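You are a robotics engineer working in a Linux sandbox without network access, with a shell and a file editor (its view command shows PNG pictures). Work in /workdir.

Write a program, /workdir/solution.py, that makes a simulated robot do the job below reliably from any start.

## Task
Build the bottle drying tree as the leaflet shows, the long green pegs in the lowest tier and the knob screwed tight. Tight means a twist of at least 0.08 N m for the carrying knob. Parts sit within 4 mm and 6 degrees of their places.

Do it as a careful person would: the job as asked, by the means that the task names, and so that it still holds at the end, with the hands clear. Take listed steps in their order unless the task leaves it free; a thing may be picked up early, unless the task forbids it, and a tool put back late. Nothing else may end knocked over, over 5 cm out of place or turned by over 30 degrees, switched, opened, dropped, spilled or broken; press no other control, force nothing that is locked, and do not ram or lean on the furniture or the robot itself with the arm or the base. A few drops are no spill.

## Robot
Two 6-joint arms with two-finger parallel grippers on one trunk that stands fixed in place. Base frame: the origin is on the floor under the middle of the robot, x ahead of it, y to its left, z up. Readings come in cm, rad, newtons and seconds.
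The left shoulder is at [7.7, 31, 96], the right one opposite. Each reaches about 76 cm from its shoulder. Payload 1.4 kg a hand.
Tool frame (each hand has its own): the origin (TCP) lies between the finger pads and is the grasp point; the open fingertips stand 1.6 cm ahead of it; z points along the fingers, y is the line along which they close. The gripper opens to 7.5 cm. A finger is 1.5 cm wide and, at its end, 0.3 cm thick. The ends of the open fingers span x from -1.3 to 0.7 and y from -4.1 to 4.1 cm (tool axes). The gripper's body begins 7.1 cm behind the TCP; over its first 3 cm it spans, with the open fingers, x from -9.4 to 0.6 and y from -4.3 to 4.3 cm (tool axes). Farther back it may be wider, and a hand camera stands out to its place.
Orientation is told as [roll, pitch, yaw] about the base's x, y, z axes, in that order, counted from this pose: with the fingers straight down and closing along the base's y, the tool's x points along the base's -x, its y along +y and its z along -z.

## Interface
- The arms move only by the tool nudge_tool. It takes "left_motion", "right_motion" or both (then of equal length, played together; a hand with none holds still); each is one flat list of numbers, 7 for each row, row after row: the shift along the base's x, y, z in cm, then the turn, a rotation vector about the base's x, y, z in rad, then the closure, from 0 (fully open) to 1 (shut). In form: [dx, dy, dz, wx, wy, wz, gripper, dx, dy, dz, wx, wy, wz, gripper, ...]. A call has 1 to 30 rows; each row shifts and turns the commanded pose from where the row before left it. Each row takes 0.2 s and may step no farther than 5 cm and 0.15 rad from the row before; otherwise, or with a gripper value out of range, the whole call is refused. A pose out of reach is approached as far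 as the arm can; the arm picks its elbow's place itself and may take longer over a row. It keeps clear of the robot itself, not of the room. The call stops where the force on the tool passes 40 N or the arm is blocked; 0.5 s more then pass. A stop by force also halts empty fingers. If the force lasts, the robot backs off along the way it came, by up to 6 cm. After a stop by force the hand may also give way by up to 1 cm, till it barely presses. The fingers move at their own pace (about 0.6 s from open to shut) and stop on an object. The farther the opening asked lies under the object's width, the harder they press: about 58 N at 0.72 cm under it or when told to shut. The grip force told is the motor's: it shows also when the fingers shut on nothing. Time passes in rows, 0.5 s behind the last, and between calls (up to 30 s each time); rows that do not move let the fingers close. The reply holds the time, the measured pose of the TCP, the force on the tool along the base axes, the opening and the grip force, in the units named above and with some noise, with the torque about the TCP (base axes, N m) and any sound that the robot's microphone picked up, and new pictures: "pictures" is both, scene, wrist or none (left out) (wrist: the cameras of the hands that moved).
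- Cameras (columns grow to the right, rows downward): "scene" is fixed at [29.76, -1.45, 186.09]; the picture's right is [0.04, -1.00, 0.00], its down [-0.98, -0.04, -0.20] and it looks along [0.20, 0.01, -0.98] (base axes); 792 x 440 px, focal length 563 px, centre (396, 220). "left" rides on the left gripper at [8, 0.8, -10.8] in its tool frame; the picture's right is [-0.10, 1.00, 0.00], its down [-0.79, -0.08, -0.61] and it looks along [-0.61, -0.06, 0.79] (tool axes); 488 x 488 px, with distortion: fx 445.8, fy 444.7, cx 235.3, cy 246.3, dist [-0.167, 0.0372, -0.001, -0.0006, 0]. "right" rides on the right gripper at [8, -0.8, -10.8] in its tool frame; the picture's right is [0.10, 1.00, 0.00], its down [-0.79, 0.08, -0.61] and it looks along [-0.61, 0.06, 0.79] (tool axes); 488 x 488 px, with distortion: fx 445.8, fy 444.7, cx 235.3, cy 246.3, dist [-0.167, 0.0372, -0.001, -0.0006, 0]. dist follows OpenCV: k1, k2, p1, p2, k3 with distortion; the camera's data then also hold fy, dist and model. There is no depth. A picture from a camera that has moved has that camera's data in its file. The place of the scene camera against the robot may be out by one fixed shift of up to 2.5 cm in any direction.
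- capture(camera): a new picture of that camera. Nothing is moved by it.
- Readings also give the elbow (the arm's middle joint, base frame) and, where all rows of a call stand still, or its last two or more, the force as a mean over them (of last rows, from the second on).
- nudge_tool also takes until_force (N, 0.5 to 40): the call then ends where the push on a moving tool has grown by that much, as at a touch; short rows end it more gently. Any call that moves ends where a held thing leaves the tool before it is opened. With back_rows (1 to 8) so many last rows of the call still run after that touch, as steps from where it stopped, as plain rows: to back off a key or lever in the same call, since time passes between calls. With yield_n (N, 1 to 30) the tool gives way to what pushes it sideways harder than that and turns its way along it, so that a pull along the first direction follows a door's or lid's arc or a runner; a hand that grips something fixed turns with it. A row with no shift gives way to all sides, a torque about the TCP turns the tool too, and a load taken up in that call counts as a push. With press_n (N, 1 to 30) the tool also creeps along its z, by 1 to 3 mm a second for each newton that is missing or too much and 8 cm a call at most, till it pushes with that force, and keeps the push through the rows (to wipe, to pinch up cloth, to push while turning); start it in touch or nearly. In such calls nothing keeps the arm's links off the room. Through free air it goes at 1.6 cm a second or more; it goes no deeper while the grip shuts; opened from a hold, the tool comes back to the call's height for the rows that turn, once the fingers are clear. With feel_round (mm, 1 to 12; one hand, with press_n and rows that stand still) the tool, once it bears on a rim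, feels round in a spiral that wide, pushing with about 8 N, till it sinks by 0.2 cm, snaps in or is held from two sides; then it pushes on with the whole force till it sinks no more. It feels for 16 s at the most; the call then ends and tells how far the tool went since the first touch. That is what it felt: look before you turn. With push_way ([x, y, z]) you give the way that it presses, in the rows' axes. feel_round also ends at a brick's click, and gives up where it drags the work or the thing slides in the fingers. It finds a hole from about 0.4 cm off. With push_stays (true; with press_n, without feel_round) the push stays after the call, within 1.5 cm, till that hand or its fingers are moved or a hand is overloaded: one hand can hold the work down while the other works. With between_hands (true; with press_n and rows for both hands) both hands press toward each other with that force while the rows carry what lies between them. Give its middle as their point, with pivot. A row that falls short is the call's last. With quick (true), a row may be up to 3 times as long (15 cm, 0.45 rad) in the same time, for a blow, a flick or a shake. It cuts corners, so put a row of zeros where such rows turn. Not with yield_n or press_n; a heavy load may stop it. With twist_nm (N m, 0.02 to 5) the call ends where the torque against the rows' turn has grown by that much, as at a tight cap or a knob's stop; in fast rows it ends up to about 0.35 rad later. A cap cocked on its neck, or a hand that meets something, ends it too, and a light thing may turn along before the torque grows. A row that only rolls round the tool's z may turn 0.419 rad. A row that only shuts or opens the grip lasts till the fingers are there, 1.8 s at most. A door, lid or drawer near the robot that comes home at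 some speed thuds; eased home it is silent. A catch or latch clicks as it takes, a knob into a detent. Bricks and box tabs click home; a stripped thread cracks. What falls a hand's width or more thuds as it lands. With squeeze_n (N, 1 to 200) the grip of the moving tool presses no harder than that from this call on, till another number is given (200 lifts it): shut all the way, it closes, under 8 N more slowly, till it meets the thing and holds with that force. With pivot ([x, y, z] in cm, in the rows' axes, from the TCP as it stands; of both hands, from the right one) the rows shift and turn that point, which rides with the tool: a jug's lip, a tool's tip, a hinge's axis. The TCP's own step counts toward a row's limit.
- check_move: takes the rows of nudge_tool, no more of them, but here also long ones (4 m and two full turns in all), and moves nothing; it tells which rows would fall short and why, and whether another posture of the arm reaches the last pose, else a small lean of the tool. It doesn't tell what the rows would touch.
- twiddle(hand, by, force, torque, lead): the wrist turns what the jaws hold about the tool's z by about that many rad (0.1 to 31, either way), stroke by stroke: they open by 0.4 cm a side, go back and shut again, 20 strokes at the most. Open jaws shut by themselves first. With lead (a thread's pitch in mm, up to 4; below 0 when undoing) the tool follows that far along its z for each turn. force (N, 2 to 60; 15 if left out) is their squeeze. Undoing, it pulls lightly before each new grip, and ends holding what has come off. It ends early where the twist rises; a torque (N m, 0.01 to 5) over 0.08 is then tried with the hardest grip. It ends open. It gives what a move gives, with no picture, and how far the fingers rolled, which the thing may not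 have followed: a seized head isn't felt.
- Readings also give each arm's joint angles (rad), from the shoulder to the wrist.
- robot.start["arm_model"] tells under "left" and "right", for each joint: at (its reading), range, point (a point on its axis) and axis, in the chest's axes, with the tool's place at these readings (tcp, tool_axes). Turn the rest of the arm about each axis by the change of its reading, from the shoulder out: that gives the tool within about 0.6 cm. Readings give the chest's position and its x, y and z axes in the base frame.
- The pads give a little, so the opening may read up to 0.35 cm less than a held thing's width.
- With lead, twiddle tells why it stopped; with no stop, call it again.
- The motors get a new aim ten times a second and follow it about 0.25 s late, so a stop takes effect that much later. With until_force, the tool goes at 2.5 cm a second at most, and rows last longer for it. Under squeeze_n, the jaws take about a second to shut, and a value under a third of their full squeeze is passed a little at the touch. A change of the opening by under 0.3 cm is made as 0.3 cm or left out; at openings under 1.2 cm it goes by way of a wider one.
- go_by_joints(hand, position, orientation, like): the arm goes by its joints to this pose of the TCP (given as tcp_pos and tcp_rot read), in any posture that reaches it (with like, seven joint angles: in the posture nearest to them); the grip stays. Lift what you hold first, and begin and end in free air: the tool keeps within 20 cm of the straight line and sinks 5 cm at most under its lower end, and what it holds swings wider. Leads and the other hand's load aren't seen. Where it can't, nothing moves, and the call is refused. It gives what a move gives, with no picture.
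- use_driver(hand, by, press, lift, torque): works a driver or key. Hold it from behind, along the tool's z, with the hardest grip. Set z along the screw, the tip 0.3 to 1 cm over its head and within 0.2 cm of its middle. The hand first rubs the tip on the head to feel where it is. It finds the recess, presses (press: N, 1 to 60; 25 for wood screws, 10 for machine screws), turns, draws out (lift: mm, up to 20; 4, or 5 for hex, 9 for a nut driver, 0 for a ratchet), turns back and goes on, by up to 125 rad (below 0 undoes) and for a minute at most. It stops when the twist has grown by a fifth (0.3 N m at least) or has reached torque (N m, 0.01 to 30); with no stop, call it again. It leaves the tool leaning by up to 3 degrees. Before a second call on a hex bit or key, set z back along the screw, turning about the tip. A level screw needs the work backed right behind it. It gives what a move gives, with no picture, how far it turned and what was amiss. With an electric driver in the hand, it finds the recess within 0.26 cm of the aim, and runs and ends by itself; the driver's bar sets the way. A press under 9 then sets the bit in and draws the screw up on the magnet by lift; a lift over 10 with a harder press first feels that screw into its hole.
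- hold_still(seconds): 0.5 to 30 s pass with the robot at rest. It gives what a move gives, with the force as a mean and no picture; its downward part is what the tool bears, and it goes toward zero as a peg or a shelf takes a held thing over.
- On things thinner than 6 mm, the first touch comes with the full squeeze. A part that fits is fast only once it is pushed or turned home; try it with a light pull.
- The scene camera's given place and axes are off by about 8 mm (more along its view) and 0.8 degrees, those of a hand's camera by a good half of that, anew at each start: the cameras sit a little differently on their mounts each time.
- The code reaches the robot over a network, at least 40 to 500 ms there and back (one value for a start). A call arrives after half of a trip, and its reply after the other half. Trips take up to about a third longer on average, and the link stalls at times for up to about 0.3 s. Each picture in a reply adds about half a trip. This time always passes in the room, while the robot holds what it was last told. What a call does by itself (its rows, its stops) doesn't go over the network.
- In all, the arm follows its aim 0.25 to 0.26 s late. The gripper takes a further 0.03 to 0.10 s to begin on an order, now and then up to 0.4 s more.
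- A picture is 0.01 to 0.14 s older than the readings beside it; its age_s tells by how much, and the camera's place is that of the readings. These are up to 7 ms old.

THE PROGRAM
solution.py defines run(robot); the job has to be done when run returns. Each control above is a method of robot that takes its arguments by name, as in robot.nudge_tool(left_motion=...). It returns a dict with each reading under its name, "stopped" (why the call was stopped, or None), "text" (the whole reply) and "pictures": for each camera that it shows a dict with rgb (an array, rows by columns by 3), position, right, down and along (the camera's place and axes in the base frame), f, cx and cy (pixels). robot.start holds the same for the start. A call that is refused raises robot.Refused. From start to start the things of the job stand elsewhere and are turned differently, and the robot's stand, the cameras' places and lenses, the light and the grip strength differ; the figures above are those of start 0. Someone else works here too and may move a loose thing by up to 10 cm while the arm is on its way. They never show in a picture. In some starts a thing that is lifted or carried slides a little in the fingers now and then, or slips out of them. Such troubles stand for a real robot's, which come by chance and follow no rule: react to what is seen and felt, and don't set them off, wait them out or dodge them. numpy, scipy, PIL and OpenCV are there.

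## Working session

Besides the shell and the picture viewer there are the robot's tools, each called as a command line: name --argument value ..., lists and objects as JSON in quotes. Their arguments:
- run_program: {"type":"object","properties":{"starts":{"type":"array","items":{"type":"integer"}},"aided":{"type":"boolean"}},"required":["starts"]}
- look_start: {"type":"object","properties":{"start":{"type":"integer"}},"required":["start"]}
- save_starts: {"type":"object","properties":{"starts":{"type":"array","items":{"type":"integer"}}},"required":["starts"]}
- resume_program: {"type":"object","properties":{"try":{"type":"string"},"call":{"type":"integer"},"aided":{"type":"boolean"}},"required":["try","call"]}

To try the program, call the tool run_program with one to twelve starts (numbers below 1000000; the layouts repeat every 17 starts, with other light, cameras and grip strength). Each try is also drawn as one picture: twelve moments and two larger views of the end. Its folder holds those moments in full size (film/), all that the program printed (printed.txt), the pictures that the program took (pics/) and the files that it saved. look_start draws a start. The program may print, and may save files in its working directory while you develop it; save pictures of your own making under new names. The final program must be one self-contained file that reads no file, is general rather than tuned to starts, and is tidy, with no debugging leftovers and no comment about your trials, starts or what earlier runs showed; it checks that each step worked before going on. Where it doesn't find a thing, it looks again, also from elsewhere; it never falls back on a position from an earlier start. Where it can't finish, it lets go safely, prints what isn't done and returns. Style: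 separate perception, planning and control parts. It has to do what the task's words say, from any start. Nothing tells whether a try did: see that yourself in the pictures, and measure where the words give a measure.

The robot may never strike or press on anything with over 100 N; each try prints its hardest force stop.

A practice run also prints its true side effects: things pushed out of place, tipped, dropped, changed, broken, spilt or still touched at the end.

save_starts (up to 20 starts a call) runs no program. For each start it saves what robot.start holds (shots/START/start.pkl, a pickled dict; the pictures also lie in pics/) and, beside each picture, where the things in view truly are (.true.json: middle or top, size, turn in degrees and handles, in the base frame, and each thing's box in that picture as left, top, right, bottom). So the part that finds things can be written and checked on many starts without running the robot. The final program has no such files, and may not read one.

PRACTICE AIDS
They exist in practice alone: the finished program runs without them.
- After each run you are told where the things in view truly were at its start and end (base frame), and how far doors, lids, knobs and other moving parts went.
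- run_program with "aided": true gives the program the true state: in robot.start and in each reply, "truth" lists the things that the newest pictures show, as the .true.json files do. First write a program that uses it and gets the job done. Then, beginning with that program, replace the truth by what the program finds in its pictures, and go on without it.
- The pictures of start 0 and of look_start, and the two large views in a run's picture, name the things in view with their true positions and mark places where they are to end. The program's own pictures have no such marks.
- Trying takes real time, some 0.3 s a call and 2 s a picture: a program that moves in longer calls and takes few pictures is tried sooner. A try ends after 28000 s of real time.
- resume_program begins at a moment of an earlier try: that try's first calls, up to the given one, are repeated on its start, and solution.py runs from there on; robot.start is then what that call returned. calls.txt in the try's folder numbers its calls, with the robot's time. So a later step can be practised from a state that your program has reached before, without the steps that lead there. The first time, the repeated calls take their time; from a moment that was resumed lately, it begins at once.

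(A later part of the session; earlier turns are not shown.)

```bash
cd /workdir && cat src/e_vision.py
```

```text
# =============================================================================
# Perception 2: finding and measuring parts in a picture
# =============================================================================

def ramp(value, low, high):
    return np.clip((value - low) / (high - low), 0, 1).astype(np.float32)


class View:
    """One picture, freed of distortion."""

    BORDER = 24

    def __init__(self, picture):
        rgb, self.focal = np.asarray(picture["rgb"], np.uint8), picture["f"]
        self.centre = np.array([picture["cx"], picture["cy"]]) - 0.5
        self.valid = np.ones(rgb.shape[:2], np.float32)
        if "dist" in picture:
            lens = np.array([[self.focal, 0, self.centre[0]], [0, picture["fy"], self.centre[1]], [0, 0, 1]])
            self.centre = self.centre + self.BORDER
            ideal = np.array([[self.focal, 0, self.centre[0]], [0, self.focal, self.centre[1]], [0, 0, 1]])
            size = (rgb.shape[1] + 2 * self.BORDER, rgb.shape[0] + 2 * self.BORDER)
            maps = cv2.initUndistortRectifyMap(lens, np.array(picture["dist"], float), None, ideal, size, cv2.CV_32F)
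            self.valid = cv2.remap(self.valid, *maps, cv2.INTER_NEAREST)
            rgb = cv2.remap(rgb, *maps, cv2.INTER_CUBIC, borderMode=cv2.BORDER_REPLICATE)
        self.valid = cv2.erode(self.valid, np.ones((5, 5)), borderValue=0)
        self.rgb = rgb
        self.smooth = cv2.GaussianBlur(rgb.astype(np.float32), (0, 0), 0.7)
        self.slopes = [cv2.Sobel(self.smooth, cv2.CV_32F, *order) / 8 for order in ((1, 0), (0, 1))]
        self._colours, self._ridges = {}, None

    def project(self, points):
        return self.focal * points[..., :2] / np.maximum(points[..., 2:], 0.5) + self.centre

    def flow(self, points, origin):
        """How the pictures of points move (n x 2 x 6) with a step of their body about its origin."""
        rays = np.concatenate([np.broadcast_to(np.eye(2), (len(points), 2, 2)),
                               -points[:, :2, None] / points[:, 2:, None]], 2) * self.focal / points[:, 2:, None]
        return np.concatenate([rays, cross((points - origin)[:, None], rays)], 2)

    @staticmethod
    def sample(image, pixels):
        grid = np.asarray(pixels, np.float32).reshape(len(pixels), -1, 2)
        return cv2.remap(image, grid, None, cv2.INTER_LINEAR).reshape(pixels.shape[:-1] + image.shape[2:])

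    def shows(self, points):
        return (points[:, 2] > 2.0) & (self.sample(self.valid, self.project(points)) > 0.99)

    def colour(self, name):
        """How much each pixel has the named colour, from 0 to 1."""
        if not self._colours:
            r, g, b = np.moveaxis(self.smooth, 2, 0)
            top = self.smooth.max(2) + 6
            red, pale = (r - np.maximum(g, b)) / top, ramp(self.smooth.min(2) / top, 0.55, 0.72)
            around = cv2.medianBlur(cv2.resize(self.rgb.max(2), None, fx=0.125, fy=0.125), 21)
            light = top / (cv2.resize(around, top.shape[::-1]) + 6.0)
            self._colours = {"red": ramp(red, 0.3, 0.5),
                             "green": ramp((g - (r + 2 * b) / 3) / top, 0.13, 0.25) * ramp((g - r) / top, 0.0, 0.08),
                             "wood": ramp((r - b) / top, 0.2, 0.33) * ramp(red, 0.42, 0.32) * ramp(red, 0.06, 0.14),
                             "black": ramp(light, 0.62, 0.42) * ramp(red, 0.3, 0.15) * ramp(g - b, 22, 12),
                             "white": pale * ramp(light, 0.5, 1.3)}
        return self._colours[name]

    def ridges(self, blur):
        """For eight directions, how much of an edge lies across that direction near each pixel."""
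        if self._ridges is None:
            dx, dy = self.slopes
            xx, xy, yy = ((u * v).sum(2) for u, v in ((dx, dx), (dx, dy), (dy, dy)))
            doubled = np.arange(8) * np.pi / 4
            self._ridges = [np.maximum((xx - yy) * np.cos(a) + 2 * xy * np.sin(a), 0).astype(np.float32) / (xx + yy + 20)
                            for a in doubled.tolist()]
        size = 2 * int(blur / 2) + 1
        return np.array([cv2.blur(cv2.dilate(ridge, np.ones((size, size))), (size + 2, size + 2))
                         for ridge in self._ridges])

    def edges(self, pixels, normals, sigma):
        """For each pixel, the distance along its normal to the likeliest edge, and that edge's strength."""
        steps = np.arange(-np.ceil(2.5 * sigma), np.ceil(2.5 * sigma) + 0.1, 0.5)
        slope = 0
        for aside in (-1.2, 0.0, 1.2):
            line = (pixels + aside * normals[:, ::-1] * [1, -1])[:, None] + steps[:, None] * normals[:, None]
            slope = slope + sum(self.sample(self.slopes[k], line) * normals[:, k, None, None] for k in (0, 1)) / 3
        size = np.linalg.norm(slope, axis=2)
        inner = size[:, 1:-1]
        peak = (inner >= size[:, :-2]) & (inner > size[:, 2:]) & (inner > 2.0)
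        merit = peak * np.minimum(inner, 14) * np.exp(-0.5 * (steps[1:-1] / sigma) ** 2)
        row, best = np.arange(len(pixels)), merit.argmax(1) + 1
        before, at, after = size[row, best - 1], size[row, best], size[row, best + 1]
        fine = 0.25 * np.clip((before - after) / np.minimum(before - 2 * at + after, -1e-6), -1, 1)
        return steps[best] + fine, at * (merit.max(1) > 0)


class Outline:
    """The edges of a shape that a view would show at a pose (in the camera's frame)."""

    def __init__(self, view, shape, frame, blockers):
        eye = inv(frame)[:3, 3]
        points, tangents = shape.outline(eye)
        facing = ~shape.solids.hide(points, eye)
        self.view, self.whole = view, max(facing.sum(), 1)
        keep = facing & self._clear(carry(frame, points), blockers)
        self.points, self.tangents = points[keep], tangents[keep]
        self.core = shape.core[self._clear(carry(frame, shape.core), blockers)] if len(shape.core) else shape.core

    def _clear(self, points, blockers):
        return self.view.shows(points) & ~blockers.hide(points, np.zeros(3), -0.03)

    def at(self, frame):
        """Pixels, normals, and the pixels' flow with a step of the shape."""
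        points = carry(frame, self.points)
        pixels = self.view.project(points)
        along = unit(self.view.project(points + 0.01 * self.tangents @ frame[:3, :3].T) - pixels)
        return pixels, along[:, ::-1] * [1, -1], self.view.flow(points, frame[:3, 3])

    def agreement(self, frame):
        """The share of the outline that lies on edges of the picture."""
        if not len(self.points):
            return 0.0
        offsets, strengths = self.view.edges(*self.at(frame)[:2], 1.0)
        return float(np.mean(np.minimum(strengths / 4, 1) * ramp(np.abs(offsets), 1.4, 0.6)))

    def tint(self, frame, colour):
        if not len(self.core):
            return 1.0
        return float(self.view.sample(self.view.colour(colour), self.view.project(carry(frame, self.core))).mean())


class Fit:
    """A shape fitted to a view, beginning from an expected pose and that pose's variances."""

    FEWEST_POINTS = 16

    def __init__(self, view, shape, expected, spread, blockers):
        self.view, self.shape, self.expected, self.blockers = view, shape, expected, blockers
        self.spread = spread + spread_of(0.02, 0.02, 0.001, 0.001)
        self.frame, self.quality, self.tint, self.surprise = expected, 0.0, 0.0, 0.0
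        self.outline = Outline(view, shape, expected, blockers)
        self.share = len(self.outline.points) / self.outline.whole
        if len(self.outline.points) < self.FEWEST_POINTS:
            self.share = 0.0
            return
        results = [self._refine(frame) for frame in self._search()]
        _, self.quality, self.tint, self.surprise, self.frame, self.outline = max(results, key=lambda result: result[0])

    @property
    def sound(self):
        return self.share > 0.15 and self.quality > 0.45 and self.tint > 0.3 and self.surprise < 40

    def _search(self):
        """Poses to start from: the expected one, and the best of ever closer random draws."""
        pixels, normals, flow = self.outline.at(self.expected)
        root = np.linalg.cholesky(self.spread)
        doubt = np.sqrt(np.mean(np.sum(np.einsum("ni,nij->nj", normals, flow @ root) ** 2, 1)))
        if doubt < 1.0:
            return [self.expected]
        thin = slice(None, None, len(pixels) // 220 + 1)
        pixels, normals, flow = pixels[thin], normals[thin], flow[thin] @ root
        bins = np.round(np.arctan2(normals[:, 1], normals[:, 0]) * 8 / np.pi).astype(int) % 8
        core = carry(self.expected, self.outline.core)
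        core_pixels, core_flow = self.view.project(core), self.view.flow(core, self.expected[:3, 3]) @ root
        limit = np.array(self.view.valid.shape[::-1]) - 1
        random, best, scale = np.random.default_rng(0), np.zeros((1, 6)), 1.4
        while scale * doubt > 0.7:
            draws = np.r_[best, best[random.integers(len(best), size=1500)] + scale * random.normal(size=(1500, 6))]
            u, v = np.moveaxis(np.clip(pixels + np.tensordot(draws, flow, (1, 2)) + 0.5, 0, limit).astype(int), 2, 0)
            merit = self.view.ridges(scale * doubt / 3)[bins, v, u].mean(1) - 0.004 * (draws ** 2).sum(1)
            if len(core):
                merit += 0.5 * self.view.sample(self.view.colour(self.shape.colour),
                                                core_pixels + np.tensordot(draws, core_flow, (1, 2))).mean(1)
            best, scale = draws[np.argsort(-merit)[:12]], 0.4 * scale
        return [self.expected] + [stepped(self.expected, root @ draw) for draw in best[:7:6]]

    def _normal_equations(self, outline, frame, sigma):
        pixels, normals, flow = outline.at(frame)
        offsets, strengths = self.view.edges(pixels, normals, sigma)
        return np.einsum("ni,nij->nj", normals, flow), offsets, np.minimum(strengths / 8, 1)

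    def _refine(self, frame):
        prior, outline = np.linalg.inv(self.spread), self.outline
        for sigma in (3.0, 2.2, 1.6, 1.2, 1.0, 1.0):
            if sigma in (3.0, 1.6):
                outline = Outline(self.view, self.shape, frame, self.blockers)
            if len(outline.points) < self.FEWEST_POINTS:
                return -np.inf, 0.0, 0.0, 0.0, frame, outline
            rows, offsets, strengths = self._normal_equations(outline, frame, sigma)
            step, home = np.zeros(6), gap(self.expected, frame)
            for _ in range(3):
                weights = strengths / (sigma ** 2 + (offsets - rows @ step) ** 2 / 0.36)
                step = np.linalg.solve(rows.T @ (rows * weights[:, None]) + prior,
                                       rows.T @ (weights * offsets) + prior @ home)
            frame = stepped(frame, step)
        away = gap(frame, self.expected)
        quality, tint, surprise = outline.agreement(frame), outline.tint(frame, self.shape.colour), away @ prior @ away
        return quality + 0.3 * tint - 0.003 * surprise, quality, tint, surprise, frame, outline

    def measurement(self):
        """What the picture tells of the step from the expected pose: information, and information times value."""
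        rows, offsets, strengths = self._normal_equations(self.outline, self.frame, 1.0)
        weights = strengths / (1 + offsets ** 2 / 0.36)
        information = rows.T @ (rows * weights[:, None])
        pull = information @ gap(self.frame, self.expected) + rows.T @ (weights * offsets)
        middle = carry(self.frame, self.outline.points).mean(0)
        pixel, sight = np.linalg.norm(middle) / self.view.focal, unit(middle)
        blurred = 0.35 * pixel / self.shape.girth
        extent = max(self.shape.girth, np.ptp(self.outline.points, axis=0).max())
        floor = np.eye(6) * np.repeat([(0.3 * pixel) ** 2, (0.7 * pixel / extent) ** 2], 3)
        floor[:3, :3] += np.outer(sight, sight) * (blurred * np.linalg.norm(middle)) ** 2
        arm = lever(self.frame[:3, 3] - middle)
        softened = np.linalg.inv(np.eye(6) + information @ (arm @ floor @ arm.T + 0.01 * self.spread))
        return softened @ information, softened @ pull


class PlanView:
    """A view laid onto a level plane, to find things of known shape that stand anywhere on the table."""

    CELL, CORNER, SIZE = 0.4, np.array([18.0, -70.0]), (210, 350)

    def __init__(self, view, camera, height, blockers):
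        """`camera` and `blockers` are given in the table's frame."""
        self.view, self.camera, self.height = view, camera, height
        cells = np.moveaxis(np.indices(self.SIZE), 0, -1) * self.CELL + self.CORNER
        self.points = np.concatenate([cells, np.full(self.SIZE + (1,), height)], 2)
        self.within = (np.hypot(cells[..., 0], np.maximum(np.abs(cells[..., 1]) - 30, 0)) < 92) & (np.abs(cells[..., 1]) < 64)
        local = carry(inv(camera), self.points)
        self.pixels = view.project(local)
        self.known = view.sample(view.valid, self.pixels) * (local[..., 2] > 2)
        coarse = self.points[1::2, 1::2]
        hidden = np.array([blockers.hide(self._on_table(row), camera[:3, 3], -0.5) for row in coarse], np.float32)
        self.known *= 1 - cv2.resize(hidden, self.SIZE[::-1], interpolation=cv2.INTER_NEAREST)

    def _on_table(self, points):
        eye = self.camera[:3, 3]
        return eye + (points - eye) * eye[2] / (eye[2] - self.height)

    def matches(self, shape, stances, most=8):
        """The likeliest places of the shape in one of the given stances: (overlap, pose), the best first."""
        colour = (self.view.sample(self.view.colour(shape.colour), self.pixels) * self.known).astype(np.float32)
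        extent = max(np.abs(carry(stance, shape.outline(50 * EZ)[0])[:, :2]).max() for stance in stances)
        half, play = int((extent + 3) / self.CELL), int((2 + extent / 4) / self.CELL)
        heat = cv2.GaussianBlur(colour, (0, 0), 0.4 * extent / self.CELL)
        tops = (heat == cv2.dilate(heat, np.ones((play, play)))) & (heat > 0.15) & self.within
        peaks = cv2.connectedComponentsWithStats(tops.astype(np.uint8))[3][1:, ::-1].astype(int)
        border = half + play
        colour, known = np.pad(colour, border), np.pad(self.known.astype(np.float32), border)
        grid = np.moveaxis(np.indices((2 * half + 1,) * 2), 0, -1).reshape(-1, 2) - half
        found = []
        for i, j in sorted(peaks.tolist(), key=lambda peak: -heat[tuple(peak)])[:most]:
            seed, window = self.points[i, j], np.s_[i:i + 2 * border + 1, j:j + 2 * border + 1]
            rays = self._on_table(seed + np.c_[grid * self.CELL, np.zeros(len(grid))])
            best = (0.0, None)
            for stance in stances:
                frame = shift(seed[0], seed[1], 0.0) @ stance
                mask = shape.solids.moved(frame).hide(rays, self.camera[:3, 3]).reshape(2 * half + 1, -1).astype(np.float32)
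                near = cv2.dilate(mask, np.ones((13, 13)))
                inside, shown, around = (cv2.matchTemplate(image[window], pattern, cv2.TM_CCORR)
                                         for image, pattern in ((colour, mask), (known, mask), (colour, near)))
                overlap = inside / (np.maximum(shown, 0.6 * mask.sum()) + around - inside + 1)
                spot = np.unravel_index(overlap.argmax(), overlap.shape)
                if overlap[spot] > best[0]:
                    best = float(overlap[spot]), shift(*(np.array(spot) - play) * self.CELL, 0.0) @ frame
            if best[1] is not None:
                found.append(best)
        return sorted(found, key=lambda match: -match[0])


class Sight:
    """A picture with the camera that took it. It is good until something moves."""

    def __init__(self, world, camera, picture):
        self.world, self.camera, self.view = world, camera, View(picture)
        self.fits = {}

    def blockers(self, frame, without=()):
        """Everything that may hide a part, in the given frame."""
        solids = self.world.solids(without)
        for arm in self.world.arms.values():
            solids += arm.solids(with_camera=arm.camera is not self.camera)
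        return solids.moved(inv(frame))

    def measure(self, part, spread=None):
        """Fits the part and, if it is seen where it may be, takes that in. Tells whether it was."""
        expected, rows, usual = self.world.relation(self.camera, part)
        fit = self.fits[part] = Fit(self.view, part.shape, expected, usual if spread is None else spread,
                                    self.blockers(self.camera.pose(), [part]))
        if fit.sound:
            self.world.fuse(rows, *fit.measurement())
        return fit.sound

    def adopt(self, part, frame):
        """Takes a part to stand where a search has found it."""
        turning = part.kind not in ("bare dish", "knob")
        part.attach(self.world.table, frame, spread_of(4.0, 0.01, 0.002, 0.5 if turning else 0.001))
        self.measure(part, self._found_spread(turning))

    def _found_spread(self, turning):
        axes = both(self.camera.pose()[:3, :3].T)
        return axes @ spread_of(0.6, 1.0, 0.015, 0.15 if turning else 0.001) @ axes.T

    def agreements(self, part, kind, places):
        """How well a detail of the given kind would lie on the picture's edges at places on a measured part."""
        frames = self.fits[part].frame @ np.array(places)
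        blockers = self.blockers(self.camera.pose(), [part]) + part.shape.solids.moved(self.fits[part].frame @ shift(-0.1 * EZ))
        outlines = [Outline(self.view, SHAPES[kind], frame, blockers) for frame in frames]
        return np.array([outline.agreement(frame) * len(outline.points) / outline.whole
                         for outline, frame in zip(outlines, frames)])

    def misses(self, part):
        """Whether the part should have been in plain view, but was not found there."""
        return self.fits[part].share > 0.45 and not self.fits[part].sound

    def search(self, kind, stances, without=()):
        """Poses on the table at which the picture shows such a part, the surest first."""
        shape, table = SHAPES[kind], self.world.table.pose()
        camera, blockers = inv(table) @ self.camera.pose(), self.blockers(table, without)
        height = np.mean(carry(stances[0], shape.core)[:, 2])
        spread, found = self._found_spread(len(stances) > 1), []
        for overlap, frame in PlanView(self.view, camera, height, blockers).matches(shape, stances):
            if overlap > 0.5 and all(np.linalg.norm(frame[:3, 3] - other[:3, 3]) > shape.girth / 2 for _, other in found):
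                fit = Fit(self.view, shape, inv(camera) @ frame, spread, blockers.moved(inv(camera)))
                if fit.quality > 0.5 and overlap + fit.quality > 1.25:
                    found.append((overlap + fit.quality, frame))
        return [frame for _, frame in sorted(found, key=lambda match: -match[0])]
```

```bash
cd /workdir && cat src/f_stock.py src/g_planning.py
```

```text
# =============================================================================
# Perception 3: taking stock of the kit
# =============================================================================

def stances(period, count):
    return [spin(EZ * period * k / count) for k in range(count)]


KIT = {"bare dish": (1, stances(0, 1)), "rack": (2, stances(np.pi, 15)),
       "bare tier": (3, stances(QUARTER, 6)), "knob": (1, stances(0, 1))}
FAMILY = {"dish": "bare dish", "tier": "bare tier", "top tier": "bare tier"}
PLUG_TURNS = np.arange(30) * QUARTER / 30


class Stock:
    """Finds the parts, and gathers from close views what tells them apart."""

    def __init__(self, world):
        self.world, self.evidence = world, {}

    def missing(self):
        return [kind for kind, (count, _) in KIT.items() if len(self.world.of_kind(kind)) < count]

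    def gather(self, sight):
        """Adds the parts that a picture shows and that were not known yet."""
        for kind in self.missing():
            count, ways = KIT[kind]
            for frame in sight.search(kind, ways)[:count - len(self.world.of_kind(kind))]:
                part = self.world.add(kind, self.world.table, frame, np.zeros((6, 6)))
                sight.adopt(part, frame)
                if kind == "rack":
                    for hole in RACK_HOLES:
                        self.world.add("peg", part, shift(*hole, RACK_FLOOR), spread_of(0.04, 0.02, 0.01, 0.0))

    def note(self, sight):
        """Adds up the signs of the plug's turn on the dish, of plug or stud on a tier, and of the pegs' colours."""
        for part, fit in sight.fits.items():
            weight = min(1.0, 30 / np.linalg.norm(fit.frame[:3, 3])) ** 2
            if fit.sound and part.kind == "bare dish":
                self._add(part, weight * sight.agreements(part, "plug", [DISH_SEAT @ spin(EZ * a) for a in PLUG_TURNS]))
            elif fit.sound and part.kind == "bare tier":
                self._add(part, weight * np.r_[[sight.agreements(part, kind, [TIER_SEAT])[0] for kind in ("stud", "plug")]])
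            elif fit.sound and part.kind == "rack":
                for peg in self.world.parts:
                    if peg.kind == "peg" and peg.parent is part:
                        points = carry(fit.frame @ peg.local, SHAPES["green"].core[6:])
                        if sight.view.shows(points).all():
                            self._add(peg, np.array([sight.view.sample(sight.view.colour("green"), sight.view.project(points)).mean(), 1]))

    def _add(self, part, signs):
        self.evidence[part] = self.evidence.get(part, 0) + signs

    def unclear(self):
        return [part for part in self.world.of_kind("bare dish", "bare tier", "peg") if part not in self.evidence]

    def conclude(self):
        world, evidence = self.world, self.evidence
        dish = world.of_kind("bare dish")[0]
        dish.kind, dish.local = "dish", dish.local @ spin(EZ * wrap(PLUG_TURNS[evidence[dish].argmax()], QUARTER))
        dish.loosen(spread_of(0.0, 0.0, 0.0, 0.05))
        tiers = sorted(world.of_kind("bare tier"), key=lambda tier: evidence[tier][0] / (evidence[tier].sum() + 1e-9))
        for tier, kind in zip(tiers, ("tier", "tier", "top tier")):
            tier.kind = kind
        pegs = sorted(world.of_kind("peg"), key=lambda peg: -evidence[peg][0] / evidence[peg][1])
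        for rank, peg in enumerate(pegs):
            peg.kind = "green" if rank < 4 else "white"


# =============================================================================
# Planning: clearance, routes, grasps and viewpoints
# =============================================================================

PARKED = np.array([-0.7, 0.0, 1.5, 1.3, QUARTER, 0.0])
ROUTE_MARGIN = 2.5
JOINT_REACH = np.array([60.0, 65.0, 45.0, 28.0, 20.0, 15.0])


def balls_of(solids):
    """Balls that stand in for a part's solids."""
    rows = []
    for frame, half in zip(solids.frames, solids.halves):
        end = frame[:3, 2] * max(half[2] - 0.6 * half[0], 0.0)
        rows.append(ball_row(frame[:3, 3] - end, frame[:3, 3] + end, half[0], int(2 * half[2] / max(half[0], 1.0)) + 1))
    return np.vstack(rows)


class Room:
    """The free room of one arm, with the fingers open so far and with what they hold."""

    def __init__(self, world, arm, opening, without=(), loaded=True):
        self.arm, load = arm, world.held_by(arm)
        other = next(each for each in world.arms.values() if each is not arm)
        self.obstacles = world.solids([load, *without]) + world.furniture.moved(world.table.pose()) + other.solids()
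        finger = FINGER_BALLS + [0.0, opening / 2, 0.0, 0.0]
        self.balls = dict(LINK_BALLS)
        self.balls[5] = np.vstack([finger, finger * [1, -1, 1, 1], PALM_BALLS,
                                   [*carry(arm.camera.local, -1.4 * EZ), 1.8]])
        if load is not None and loaded:
            self.balls[5] = np.r_[self.balls[5], balls_of(load.shape.solids.moved(load.local))]
        self.radii = np.concatenate([balls[:, 3] for balls in self.balls.values()])

    def slack(self, postures):
        """How far the postures stay from the ends of the joints' ranges and from a straight elbow or wrist."""
        chain, offset = self.arm.chain, self.arm.errors[Arm.OFFSET]
        low = np.maximum(chain.low + np.maximum(offset, 0) + 0.05, [-1.3, -0.9, 0.52, -9.0, 0.3, -9.0])
        high = np.minimum(chain.high + np.minimum(offset, 0) - 0.05, [1.6, 9.0, 2.75, 9.0, np.pi - 0.3, 9.0])
        return np.minimum(postures - low, high - postures).min(-1)

    def clearance(self, postures):
        links = self.arm.base() @ np.array(self.arm.chain.links(postures))
        centres = np.concatenate([self.balls[k][:, :3] @ links[k, :, :3, :3].swapaxes(1, 2) + links[k, :, None, :3, 3]
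                                  for k in self.balls], 1)
        hand = len(self.balls[5])
        upper = (centres[:, -hand:] - links[1, :, None, :3, 3]) @ links[1, :, :3, :3]
        upper[..., 2] -= np.clip(upper[..., 2], -8.0, UPPER_ARM)
        own = np.linalg.norm(upper, axis=2) - self.radii[-hand:] - 5.0
        return np.minimum(self.obstacles.clearance(centres, self.radii).min(1), own.min(1))

    def costs(self, tools, least):
        """For runs of tool poses (n x k x 4 x 4): how awkward each run is; infinite where it can't be made."""
        postures = self.arm.solve(tools)
        slack = self.slack(postures).min(1)
        costs = np.full(len(tools), np.inf)
        fine = np.flatnonzero(slack > 0)
        if len(fine):
            gaps = self.clearance(postures[fine].reshape(-1, 6)).reshape(len(fine), -1).min(1)
            last = postures[fine, -1]
            ease = 0.5 * (last[:, 4] - QUARTER) ** 2 + 0.15 * last[:, 5] ** 2 + 1.5 * np.exp(-slack[fine] / 0.12)
            costs[fine] = np.where(gaps > least, ease + 2.0 * np.exp(-np.maximum(gaps - least, 0) / 0.6), np.inf)
        return costs

    def route(self, goal):
        """Postures that lead from where the arm is to the goal, straight in the joints from each to the next."""
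        ends = np.array([self.arm.posture(), goal])
        end_gaps = self.clearance(ends)

        def free(a, b):
            between = np.linspace(a, b, int(np.abs(b - a) @ JOINT_REACH / 1.5) + 2)
            away = np.linalg.norm((between[:, None] - ends) * JOINT_REACH, axis=2)
            needed = np.minimum((end_gaps - 0.3 + 0.15 * away).min(1), ROUTE_MARGIN)
            return (self.clearance(between) > needed).all()

        if free(*ends):
            return [goal]
        random, tools = np.random.default_rng(1), self.arm.tool(ends)
        lifted = [shift(EZ * up) @ tool @ shift(-EZ * back) for tool in tools
                  for up in (0.0, 4.0, 9.0, 16.0) for back in (0.0, 4.0, 9.0, 16.0) if up + back]
        drawn = np.linspace(*ends, 120) + random.normal(size=(120, 6)) * [0.25, 0.3, 0.3, 0.3, 0.3, 0.4] - [0, 0.2, 0, 0, 0, 0]
        nodes = np.r_[self.arm.solve(np.array(lifted)), drawn, [PARKED]]
        nodes = nodes[self.slack(nodes) > 0]
        nodes = np.r_[ends, nodes[self.clearance(nodes) > min(ROUTE_MARGIN, end_gaps.min() + 0.5)]]
        lengths = np.linalg.norm((nodes[:, None] - nodes) * JOINT_REACH, axis=2) + 8.0
        checked = set()
        for _ in range(400):
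            before = dijkstra(lengths, indices=1, return_predecessors=True)[1]
            path = [0]
            while path[-1] > 1 or len(path) == 1:
                path.append(before[path[-1]])
            if path[-1] != 1:
                break
            for a, b in zip(path, path[1:]):
                if (a, b) not in checked and not free(nodes[a], nodes[b]):
                    lengths[a, b] = lengths[b, a] = np.inf
                    break
                checked.add((a, b))
            else:
                return list(nodes[path[1:]])
        return None


def grasps_round(height, pitches, count):
    """Tool poses (pitch x turn x 4 x 4) that grip a shape across its z, coming down on it at a slant."""
    around = turns(2, np.arange(count) * 2 * np.pi / count)
    return poses(around @ (turns(1, -np.asarray(pitches)) @ FINGERS_DOWN)[:, None], EZ * height)


def runs_to(tools, backs=(), lifts=()):
    """For each tool pose: itself drawn back along its fingers, itself moved by the lifts, and itself."""
    tools = tools.reshape(-1, 4, 4)
    return np.stack([tools @ shift(-EZ * back) for back in backs] + [shift(lift) @ tools for lift in lifts] + [tools], 1)


def viewpoints(world, arm, target, distances, elevations, rolls=(0.0, -0.5, 0.5, -1.0, 1.0)):
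    """Postures from which the hand's camera has the target clear of the fingers, their costs and the eye's places."""
    mount = arm.camera.local
    ray = mount[:3, :3] @ unit([0.0, -0.27, 1.0])
    azimuth, elevation, roll, distance = (grid.ravel() for grid in np.meshgrid(
        np.arange(24) * np.pi / 12, np.radians(elevations), rolls, distances))
    sights = turns(2, azimuth) @ turns(1, elevation - QUARTER)
    eyes = target + sights[:, :, 2] * distance[:, None]
    rotations = sights @ turns(2, roll) @ FINGERS_DOWN @ aligning(ray, EZ)
    tools = poses(rotations, eyes - rotations @ mount[:3, 3])
    costs = Room(world, arm, arm.opening).costs(tools[:, None], ROUTE_MARGIN + 0.5)
    fine = np.isfinite(costs)
    return arm.solve(tools[fine]), costs[fine], eyes[fine]


class Handling:
    """How a kind of part is gripped, and how it goes into its seat."""

    def __init__(self, height, width, opening, pitches, best_pitch, symmetry, depth):
        self.height, self.width, self.opening, self.symmetry, self.depth = height, width, opening, symmetry, depth
        self.grasps = grasps_round(height, np.radians(pitches), TURN_COUNT)
        self.preference = 2.0 * np.radians(np.array(pitches) - best_pitch) ** 2


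TURN_COUNT, STAND_OFF, HOVER = 36, 8.0, 3.0
HANDLING = {kind: Handling(6.4, 2 * COLUMN_RADIUS, 6.0, range(15, 76, 5), 30, 4, PLUG_HEIGHT) for kind in ("tier", "top tier")}
HANDLING.update({kind: Handling(length - 2.0, 2 * PEG_RADIUS, 2.8, range(-5, 41, 5), 8, TURN_COUNT, SOCKET_DEPTH)
                 for kind, length in PEG_LENGTHS.items()})
HANDLING["turning"] = Handling(6.5, 2 * COLUMN_RADIUS, 5.4, range(15, 76, 5), 30, 4, 0.0)
HANDLING["knob"] = Handling(2.5, 2 * KNOB_RADIUS, 6.3, range(15, 66, 5), 35, TURN_COUNT, STUD_HEIGHT)


def grasp_costs(world, arm, kind, frame, without, rise):
    """For each grasp (pitch x turn), the cost of having it on such a part at the frame, with the ways in and out."""
    handling = HANDLING[kind]
    runs = runs_to(frame @ handling.grasps, (STAND_OFF, STAND_OFF / 2), [frame[:3, 2] * rise, frame[:3, 2] * rise / 2])
    costs = Room(world, arm, handling.opening, without, loaded=False).costs(runs, 0.25)
    return costs.reshape(handling.grasps.shape[:2])


def best_transfer(kind, at_pick, at_seat):
    """The grasp that serves best at both ends, and its cost."""
    handling = HANDLING[kind]
    rolls = range(0, TURN_COUNT, TURN_COUNT // handling.symmetry)
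    totals = at_pick + handling.preference[:, None] + np.min([np.roll(at_seat, -roll, 1) for roll in rolls], 0)
    return totals.min(), handling.grasps[np.unravel_index(totals.argmin(), totals.shape)]


def best_seating(world, arm, part, seat):
    """Of the turns in which the held part fits the seat, the easiest; None if none can be made."""
    handling = HANDLING[part.kind]
    ways = np.array(stances(2 * np.pi, handling.symmetry))
    lifts = [seat[:3, 2] * (handling.depth + HOVER) * share for share in (1.0, 0.5)]
    runs = runs_to(seat @ ways @ inv(part.local), (STAND_OFF, STAND_OFF / 2), lifts)
    costs = Room(world, arm, handling.opening, loaded=False).costs(runs, 0.0)
    return ways[costs.argmin()] if np.isfinite(costs.min()) else None


@contextlib.contextmanager
def supposing(body, local):
    """Lets plans be made as if the body stood elsewhere."""
    true, body.local = body.local, local
    try:
        yield
    finally:
        body.local = true


def arc(pivot, tools, angle, shares, drift=np.zeros(3)):
    """Where tool poses get to (n x shares x 4 x 4) as they turn about the upright through the pivot, which drifts."""
    return np.stack([shift(pivot + share * drift) @ spin(EZ * angle * share) @ shift(-pivot) @ tools.reshape(-1, 4, 4)
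                     for share in shares], 1)


def best_turning(world, arm, dish, tier, angle):
    """The grasp on the tier that serves best to turn the tree by the angle, and its cost."""
    handling, frame = HANDLING["turning"], tier.pose()
    costs = grasp_costs(world, arm, "turning", frame, [tier], 0.0) + handling.preference[:, None]
    with supposing(dish, dish.local @ spin(EZ * angle)):
        costs += grasp_costs(world, arm, "turning", tier.pose(), [tier], 0.0)
    tree = [part for part in world.parts if part.rests_on(dish) and part is not dish]
    fine = np.isfinite(costs)
    if fine.any():
        runs = arc(frame[:3, 3], frame @ handling.grasps[fine], angle, np.linspace(0, 1, 13)[1:-1])
        costs[fine] += Room(world, arm, handling.width, tree).costs(runs, 0.8)
    return costs.min(), handling.grasps[np.unravel_index(costs.argmin(), costs.shape)]


def watching_post(world, arm, target, marks, other_eye=None):
    """A posture from which the hand's camera sees the marks well, across the other eye's line of sight."""
    postures, costs, eyes = viewpoints(world, arm, target, (23.0, 28.0, 34.0), (10, 20, 30, 40, 50, 65), (0.0, -0.6, 0.6, -1.2, 1.2))
    if not len(postures):
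        return None
    blockers = sum((each.solids() for each in world.arms.values() if each is not arm), world.solids())
    sights = unit(eyes - target)
    _, firsts, index = np.unique(np.round(sights, 3), axis=0, return_index=True, return_inverse=True)
    hidden = np.array([blockers.hide(marks + 1.2 * sights[k], eyes[k]).mean() for k in firsts])[index.ravel()]
    costs = costs + 4 * hidden + 0.06 * np.linalg.norm(eyes - target, axis=1) + 0.1 * np.abs(postures - arm.posture()).sum(1)
    if other_eye is not None:
        costs += 1.5 * (sights @ unit(other_eye - target)) ** 2
    return postures[costs.argmin()]
```

```bash
cd /workdir && cat src/h_control.py src/i_job.py
```

```text
# =============================================================================
# Control: moving soft joints exactly, in spite of their friction
# =============================================================================

class Trouble(Exception):
    """A step that did not work out."""


def eased(rows):
    """Shares of a way that takes about so many rows, gentle at both ends."""
    shares = np.linspace(0, 1, int(1.15 * rows) + 3)[1:]
    return 0.5 * shares + 0.25 * (1 - np.cos(np.pi * shares))


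class Friction:
    """How far the aim of each joint has to lead the joint for it to move: a bias, and a band to either side."""

    def __init__(self, chain):
        self.chain = chain
        self.state = np.zeros((6, 2))
        self.cov = np.tile(np.diag([0.005, 0.003]) ** 2, (6, 1, 1))

    def band(self, q):
        load = np.abs(self.chain.gravity(q))
        usual = np.array([5.0, 3.0, 3.0, 6.0, 10.0, 9.0]) + np.array([0.0, 1.1, 1.4, 4.0, 5.0, 0.0]) * load
        return np.maximum(usual * 1e-3 + self.state[:, 1], 0.001)

    def lead(self, q, ways):
        return self.state[:, 0] + ways * self.band(q)

    def learn(self, q, lead, ways, travel):
        """Takes in the leads at which the joints that were driven have come to rest."""
        self.cov += np.diag([0.003, 0.0015]) ** 2 * min(travel, 1.5)
        surprise = np.clip(lead - self.lead(q, ways), -0.012, 0.012)
        for k in np.flatnonzero(ways):
            row = np.array([1.0, ways[k]])
            gain = self.cov[k] @ row / (row @ self.cov[k] @ row + 0.003 ** 2)
            self.state[k] += gain * surprise[k]
            self.cov[k] -= np.outer(gain, row @ self.cov[k])


class Hand:
    """Drives one arm along true postures."""

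    ROW_SHIFT, ROW_TURN, CALL_ROWS = 4.5, 0.14, 30

    def __init__(self, rig, arm):
        self.rig, self.arm, self.side = rig, arm, arm.side
        self.aim = arm.chain.tool(arm.reading)
        self.friction = Friction(arm.chain)
        self.closure, self.stopped = 0.0, None

    def lead(self):
        return self.arm.chain.solve(self.aim) - self.arm.reading

    def play(self, aims, **options):
        """Sends the aim through the given poses. Tells whether the robot went all the way."""
        rows, here = [], self.aim
        for aim in aims:
            step = gap(aim, here)
            count = int(max(np.linalg.norm(step[:3]) / self.ROW_SHIFT, np.linalg.norm(step[3:]) / self.ROW_TURN)) + 1
            rows += [step / count] * count
            here = aim
        for first in range(0, len(rows), self.CALL_ROWS):
            batch = rows[first:first + self.CALL_ROWS]
            motion = [float(value) for row in batch for value in (*row, self.closure)]
            reply = self.rig.call("nudge_tool", **{self.side + "_motion": motion}, **options)
            self.stopped = reply["stopped"]
            if self.stopped:
                self.aim = self.arm.chain.tool(self.arm.reading)
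                return False
            for row in batch:
                self.aim = stepped(self.aim, row)
        return True

    def follow(self, postures, free=True):
        """Goes through postures that lie a row apart. `free` says that nothing is touched, so friction can be learnt."""
        arm = self.arm
        start, here, lead, drive = arm.reading, arm.posture(), self.lead(), arm.drive
        aims, runs = [], np.zeros(6)
        for posture in postures:
            ways = np.sign(posture - here) * (np.abs(posture - here) > 2e-5)
            turning = np.abs(np.where(ways != 0, self.friction.lead(here, ways), lead) - lead) > 0.008
            if turning.any() and np.abs(posture - here) @ JOINT_REACH < 3.0:
                aims.append(arm.reading_for(here, drive) + np.where(turning, self.friction.lead(here, 0.8 * ways), lead))
            runs = np.where(ways * runs < 0, 0.0, runs) + posture - here
            drive = np.where(ways != 0, ways, drive)
            lead = np.where(ways != 0, self.friction.lead(posture, ways), lead)
            aims.append(arm.reading_for(posture, drive) + lead)
            here = posture
        arm.drive = drive
        done = self.play(arm.chain.tool(np.array(aims + aims[-1:])))
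        if done and free:
            self.friction.learn(arm.reading, self.lead(), np.sign(runs) * (np.abs(runs) > 0.015),
                                np.linalg.norm(arm.reading - start))
        return done

    def travel(self, route, pace=4.0):
        """Goes straight in the joints from posture to posture."""
        postures, here = [], self.arm.posture()
        for there in route:
            shares = eased(np.linalg.norm((there - here) * JOINT_REACH) / pace)
            postures += [here + share * (there - here) for share in shares] + [there]
            here = there
        return self.follow(postures[:-1])

    def glide(self, goal, pace=1.0, free=True):
        """Takes the tool straight to the goal."""
        start = self.arm.pose()
        step = gap(goal, start)
        shares = eased(max(np.linalg.norm(step[:3]), 15 * np.linalg.norm(step[3:])) / pace)
        return self.follow(self.arm.solve(np.array([stepped(start, step * share) for share in shares])), free)

    def run_up(self, start, goal):
        """Comes to the goal from a start close by, with every joint under way, which repeats better than a small step."""
        first, last = self.arm.solve(start), self.arm.solve(goal)
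        more = np.sign(last - first) * np.maximum(self.friction.band(last) - np.abs(last - first), 0)
        left = np.array([1.0, 1.0, 1.0, 0.75, 0.52, 0.33, 0.18, 0.08, 0.02, 0.0])[:, None]
        return self.follow(last + left * (first - last) - left ** 3 * more, free=False)

    def open_to(self, opening, **options):
        """Sets the fingers and returns the width at which they have come to rest."""
        self.closure = float(np.clip(1 - opening / FULL_OPENING, 0, 1))
        self.play([self.aim] * 3, **options)
        return self.arm.opening


class Rig:
    """The robot's controls and cameras, with every reading passed on to the world."""

    def __init__(self, robot, world):
        self.robot, self.world, self.reply = robot, world, robot.start
        self.hands = {side: Hand(self, arm) for side, arm in world.arms.items()}

    def call(self, control, **arguments):
        self.reply = getattr(self.robot, control)(**arguments)
        for arm in self.world.arms.values():
            arm.take(self.reply)
        return self.reply

    def sight(self, name):
        picture = self.robot.capture(camera=name)["pictures"][name]
        if name == "scene":
            return Sight(self.world, self.world.scene_camera, picture)
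        self.world.arms[name].take_camera(picture)
        return Sight(self.world, self.world.arms[name].camera, picture)


# =============================================================================
# The job
# =============================================================================

LIFT, EASY = 4.0, 1.3
UNSEEN_THINGS = block((68.0, 0.0, 7.0), (36.0, 60.0, 7.0))


class Job:
    def __init__(self, robot):
        self.world = World(robot.start)
        self.rig = Rig(robot, self.world)
        self.stock = Stock(self.world)
        self.hands = self.rig.hands

    # ----- moving and looking -----

    def go(self, hand, posture, without=()):
        route = Room(self.world, hand.arm, hand.arm.opening, without).route(posture)
        if route is None:
            raise Trouble(f"the {hand.side} arm has no free way")
        if not hand.travel(route):
            raise Trouble(f"the {hand.side} arm was stopped on its way: {hand.stopped}")

    def park(self, hand):
        if np.abs(hand.arm.posture() - PARKED).max() > 0.15:
            self.go(hand, PARKED)

    def other(self, hand):
        return next(each for each in self.hands.values() if each is not hand)

    def nearest_hand(self, part):
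        return min(self.hands.values(), key=lambda hand: np.linalg.norm(part.pose()[:3, 3] - hand.arm.chain.root))

    def look(self, camera, parts=None):
        """Takes a picture and measures the given parts in it, or else all but the pegs; the big ones first."""
        sight = self.rig.sight(camera)
        if parts is None:
            parts = sorted((part for part in self.world.parts if part.shape.girth > 2), key=lambda part: -part.shape.girth)
        for part in parts:
            sight.measure(part)
        return sight

    # ----- taking stock and learning the arms' errors -----

    def survey(self):
        world, furniture = self.world, self.world.furniture
        world.furniture = furniture + UNSEEN_THINGS
        for hand in self.hands.values():
            self.park(hand)
        self.stock.gather(self.rig.sight("scene"))
        if self.stock.missing():
            raise Trouble("not found: " + ", ".join(self.stock.missing()))
        dish = world.of_kind("bare dish")[0]
        for hand in self.hands.values():
            visited = []
            self.tour(hand, dish, 1, (40.0,), (50, 60), visited)
            self.tour(hand, dish, 5, (30.0, 38.0, 46.0), (35, 50, 65, 80), visited)
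            for part in world.of_kind("rack", "bare tier", "knob"):
                if self.nearest_hand(part) is hand:
                    self.tour(hand, part, 1 if part.kind == "knob" else 2, (26.0, 30.0), (35, 45, 55), visited)
            self.park(hand)
        self.stock.conclude()
        world.furniture = furniture
        self.home, self.turned = self.dish.pose()[:3, 3], 0.0

    def tour(self, hand, part, count, distances, elevations, visited):
        """Looks at a part from postures that are easy, yet unlike those visited."""
        for _ in range(count):
            postures, costs, _ = viewpoints(self.world, hand.arm, carry(part.pose(), 4 * EZ), distances, elevations)
            if not len(postures):
                return
            if visited:
                costs = costs - 1.5 * np.linalg.norm(postures[:, None] - visited, axis=2).min(1)
            visited.append(postures[costs.argmin()])
            self.go(hand, visited[-1])
            self.stock.note(self.look(hand.side))

    # ----- taking a part -----

    def reach_for(self, hand, part, grasp, handling):
        """Brings the open fingers round a part, after a look from close by, and shuts them."""
        arm = hand.arm
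        hand.open_to(handling.opening)
        self.go(hand, arm.solve(part.pose() @ grasp @ shift(-EZ * STAND_OFF)))
        sight = self.look(hand.side, self.under(part) + [part])
        if not sight.fits[part].sound:
            raise Trouble(f"the {part.kind} is not where it was")
        goal = part.pose() @ grasp
        hand.glide(goal @ shift(-EZ * 2.5), 1.5)
        hand.glide(goal, 0.7)
        _log("REACH", _name(part), (inv(goal) @ arm.pose())[:3, 3] * 10)
        width = hand.open_to(0.0)
        if not -0.5 < width - handling.width < 0.3:
            raise Trouble(f"the fingers shut to {width:.1f} cm on the {part.kind}")

    def under(self, part):
        """What a part rests on, from the table up."""
        return [other for other in sorted(self.world.parts, key=lambda each: each.pose()[2, 3])
                if other is not part and part.rests_on(other)]

    def pick(self, hand, part, grasp):
        arm, handling = hand.arm, HANDLING[part.kind]
        self.reach_for(hand, part, grasp, handling)
        axis, holder = part.pose()[:3, 2], part.parent
        grip = inv(arm.pose()) @ part.pose() @ shift(EZ * handling.height)
        grip[1, 3] = 0.0
        grip[:3, :3] = aligning(grip[:3, 2], unit(grip[:3, 2] * [1, 0, 1])) @ grip[:3, :3]
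        part.attach(arm, grip @ shift(-EZ * handling.height), np.zeros((6, 6)))
        self.loosen_grip(part)
        hand.glide(shift(axis * LIFT) @ arm.pose(), 0.8, free=False)
        if holder.kind == "rack":
            holder.loosen(spread_of(0.15, 0.0, 0.0, 0.02))

    def loosen_grip(self, part, scale=1.0):
        """Allows for a slide of the held part between the pads."""
        spread = np.diag(np.square([0.25, 0.08, 0.25, 0.015, 0.05, 0.015]))
        if HANDLING[part.kind].symmetry == 4:
            spread[3:, 3:] += 0.04 ** 2 * np.outer(part.local[:3, 2], part.local[:3, 2])
        part.loosen(spread * scale ** 2, EZ * HANDLING[part.kind].height)

    # ----- putting a part into its seat -----

    def watch(self, cameras, part, base):
        """Measures the held part and the tree. Tells whether any of the cameras saw the part."""
        return any([self.look(camera, self.under(base) + [base, part]).fits[part].sound for camera in cameras])

    def post(self, helper, marks, other_eye):
        posture = watching_post(self.world, helper.arm, marks.mean(0), marks, other_eye)
        if posture is not None:
            self.go(helper, posture)

    def enter(self, hand, part, base, seat):
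        """Carries the held part over its seat and starts it in. Returns the seat as the part lies in it."""
        world, arm, helper, depth = self.world, hand.arm, self.other(hand), HANDLING[part.kind].depth
        way = best_seating(world, arm, part, base.pose() @ seat)
        if way is None:
            raise Trouble(f"the {part.kind} can't be brought to its place")
        seat = seat @ way
        mouth, trim = seat @ shift(EZ * depth), np.zeros(3)

        def tool_at(height):
            return base.pose() @ mouth @ shift(trim + EZ * height) @ inv(part.local)

        def offset():
            return (inv(base.pose() @ mouth) @ part.pose())[:3, 3]

        self.go(hand, arm.solve(tool_at(HOVER)))
        self.post(helper, carry(base.pose() @ mouth, np.arange(5)[:, None] * EZ), arm.camera.pose()[:3, 3])
        for attempt in range(6):
            self.loosen_grip(part)
            if not self.watch([helper.side, hand.side], part, base):
                raise Trouble(f"the {part.kind} isn't seen in the hand")
            _log("seen", offset() * 10)
            hand.glide(tool_at(1.8), 0.7)
            for gain in (0.9, 0.5):
                hand.run_up(tool_at(1.8), tool_at(0.5))
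                miss = offset() - EZ * 0.5
                trim -= gain * miss * [1, 1, 0.5]
                _log("rehearsed", miss * 10)
                if gain > 0.8:
                    self.watch([helper.side], part, base)
            hand.run_up(tool_at(1.4), tool_at(-0.6))
            _log("ENTER", _name(part), attempt, offset() * 10)
            if offset()[2] < -0.25:
                return seat
            hand.glide(tool_at(1.8), 0.7, free=False)
            self.dish.loosen(spread_of(0.2, 0.0, 0.0, 0.015))
        raise Trouble(f"the {part.kind} doesn't go in")

    def insert(self, hand, part, base, seat):
        arm, helper, handling = hand.arm, self.other(hand), HANDLING[part.kind]
        seat = self.enter(hand, part, base, seat)
        hand.glide(base.pose() @ seat @ shift(-EZ * 0.1) @ inv(part.local), 0.4, free=False)
        self.dish.loosen(spread_of(0.3, 0.0, 0.0, 0.02))
        self.loosen_grip(part)
        self.watch([helper.side], part, base)
        _log("BOTTOM", (inv(base.pose() @ seat) @ part.pose())[:3, 3] * 10)
        hand.open_to(handling.opening)
        axes = both(seat[:3, :3])
        part.attach(base, seat, axes @ spread_of(0.04, 0.4, 0.02, 0.03 if handling.symmetry == 4 else 0.0) @ axes.T)
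        hand.glide(arm.pose() @ shift(-EZ * STAND_OFF), 1.5)
        self.dish.loosen(spread_of(0.15, 0.0, 0.0, 0.01))
        self.watch([helper.side, hand.side], part, base)
        _log("SEATED", _name(part), gap(np.eye(4), inv(seat) @ part.local) * [10, 10, 10, 57, 57, 57])
        self.park(helper)

    # ----- the steps of the leaflet -----

    @property
    def dish(self):
        return self.world.of_kind("dish")[0]

    def tiers(self):
        return sorted((tier for tier in self.world.of_kind("tier", "top tier") if tier.rests_on(self.dish)),
                      key=lambda tier: tier.pose()[2, 3])

    def loose(self, kind):
        return [part for part in self.world.of_kind(kind) if not part.rests_on(self.dish)]

    def free_seats(self, tier):
        taken = [part.local[:3, 3] for part in self.world.of_kind("green", "white") if part.parent is tier]
        return [seat for seat in PEG_SEATS if all(np.linalg.norm(place - seat[:3, 3]) > 2.0 for place in taken)]

    def picks(self, kind):
        """For each hand, the loose parts of a kind that it can take, with the costs of the grasps on them."""
        tables = {hand: [(part, grasp_costs(self.world, hand.arm, kind, part.pose(), [part], LIFT)) for part in self.loose(kind)]
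                  for hand in self.hands.values()}
        return {hand: [each for each in table if np.isfinite(each[1]).any()] for hand, table in tables.items()}

    def transfers(self, kind, picks, base, seats):
        """The ways to get such a part into one of the seats, the easiest first: (cost, hand, part, grasp, seat)."""
        found = []
        for hand, table in picks.items():
            for seat in seats if table else ():
                at_seat = grasp_costs(self.world, hand.arm, kind, base.pose() @ seat, [], HANDLING[kind].depth + HOVER)
                for part, at_pick in table:
                    cost, grasp = best_transfer(kind, at_pick, at_seat)
                    found.append((cost - 0.05 * len(table), hand, part, grasp, seat))
        return sorted((each for each in found if np.isfinite(each[0])), key=lambda each: each[0])

    def stack(self, kind):
        base = (self.tiers() or [self.dish])[-1]
        seat = DISH_SEAT if base is self.dish else TIER_SEAT
        options = self.transfers(kind, self.picks(kind), base, [seat])
        if not options:
            raise Trouble(f"no {kind} can be brought to the tree")
        cost, hand, part, grasp, _ = options[0]
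        _log("STACK", _name(part), hand.side, cost, "pitch", np.degrees(np.arccos(-grasp[2, 2])))
        self.pick(hand, part, grasp)
        self.insert(hand, part, base, seat)
        self.park(hand)

    def peg(self, tier, colour):
        picks, seats, dish = self.picks(colour), self.free_seats(tier), self.dish
        options = self.transfers(colour, picks, tier, seats)
        if not options or options[0][0] > EASY:
            turnings = {0.0: options[0][0] - 1.0} if options else {}
            for angle in np.radians([30, -30, 45, -45, 60, -60, 90, -90, 120, -120, 150, -150, 180]):
                with supposing(dish, dish.local @ spin(EZ * angle)):
                    then = self.transfers(colour, picks, tier, seats)
                if then:
                    turnings[angle] = then[0][0] + 0.3 * abs(angle) + 0.05 * abs(self.turned + angle)
            _log("TURNINGS", {round(np.degrees(a)): round(c, 2) for a, c in turnings.items()})
            if not turnings:
                raise Trouble(f"no {colour} peg can be brought to the tree")
            angle = min(turnings, key=turnings.get)
            if angle:
                return self.turn_tree(tier, angle)
        cost, hand, part, grasp, seat = options[0]
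        _log("PEG", _name(part), hand.side, cost, "pitch", np.degrees(np.arccos(-grasp[2, 2])), "az", np.degrees(heading(tier.pose() @ seat)))
        self.pick(hand, part, grasp)
        self.insert(hand, part, tier, seat)
        self.park(hand)

    def turn_tree(self, tier, angle):
        """Turns the tree on the table by its top tier, as far toward the angle as one easy stroke goes."""
        dish, handling = self.dish, HANDLING["turning"]
        for angle in np.clip(angle, -QUARTER, QUARTER) * np.array([1.0, 0.7, 0.5, 0.3]):
            cost, grasp, hand = min(((*best_turning(self.world, hand.arm, dish, tier, angle), hand) for hand in self.hands.values()),
                                    key=lambda option: option[0])
            if cost < 3 * EASY:
                break
        if not np.isfinite(cost):
            raise Trouble("the tree can't be turned")
        _log("TURN", np.degrees(angle), hand.side, cost, "pitch", np.degrees(np.arccos(-grasp[2, 2])))
        arm = hand.arm
        self.reach_for(hand, tier, grasp, handling)
        held, pivot = inv(arm.pose()) @ dish.pose(), dish.pose()[:3, 3]
        drift = np.clip(self.home - pivot, -2.0, 2.0) * [1, 1, 0]
        hand.follow(arm.solve(arc(pivot, arm.pose(), angle, eased(abs(angle) / 0.08), drift)[0]), free=False)
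        hand.open_to(handling.opening)
        dish.local = upright(*(inv(self.world.table.pose()) @ shift(drift) @ dish.pose())[:3, 3], heading(dish.local) + angle)
        dish.loosen(spread_of(0.4, 0.0, 0.0, 0.07))
        tier.loosen(spread_of(0.02, 0.1, 0.005, 0.04))
        self.turned += angle
        hand.glide(arm.pose() @ shift(-EZ * STAND_OFF), 1.5)
        self.look(hand.side, self.under(tier) + [tier])
        self.park(hand)
        self.look("scene", self.under(tier) + [tier])

    def next_step(self):
        """Does the next thing that the leaflet asks for. Tells whether there was one."""
        tiers = self.tiers()
        if tiers and self.free_seats(tiers[-1]):
            self.peg(tiers[-1], "green" if len(tiers) == 1 else "white")
        elif len(tiers) < 3:
            self.stack("top tier" if len(tiers) == 2 else "tier")
        else:
            return False
        return True
```

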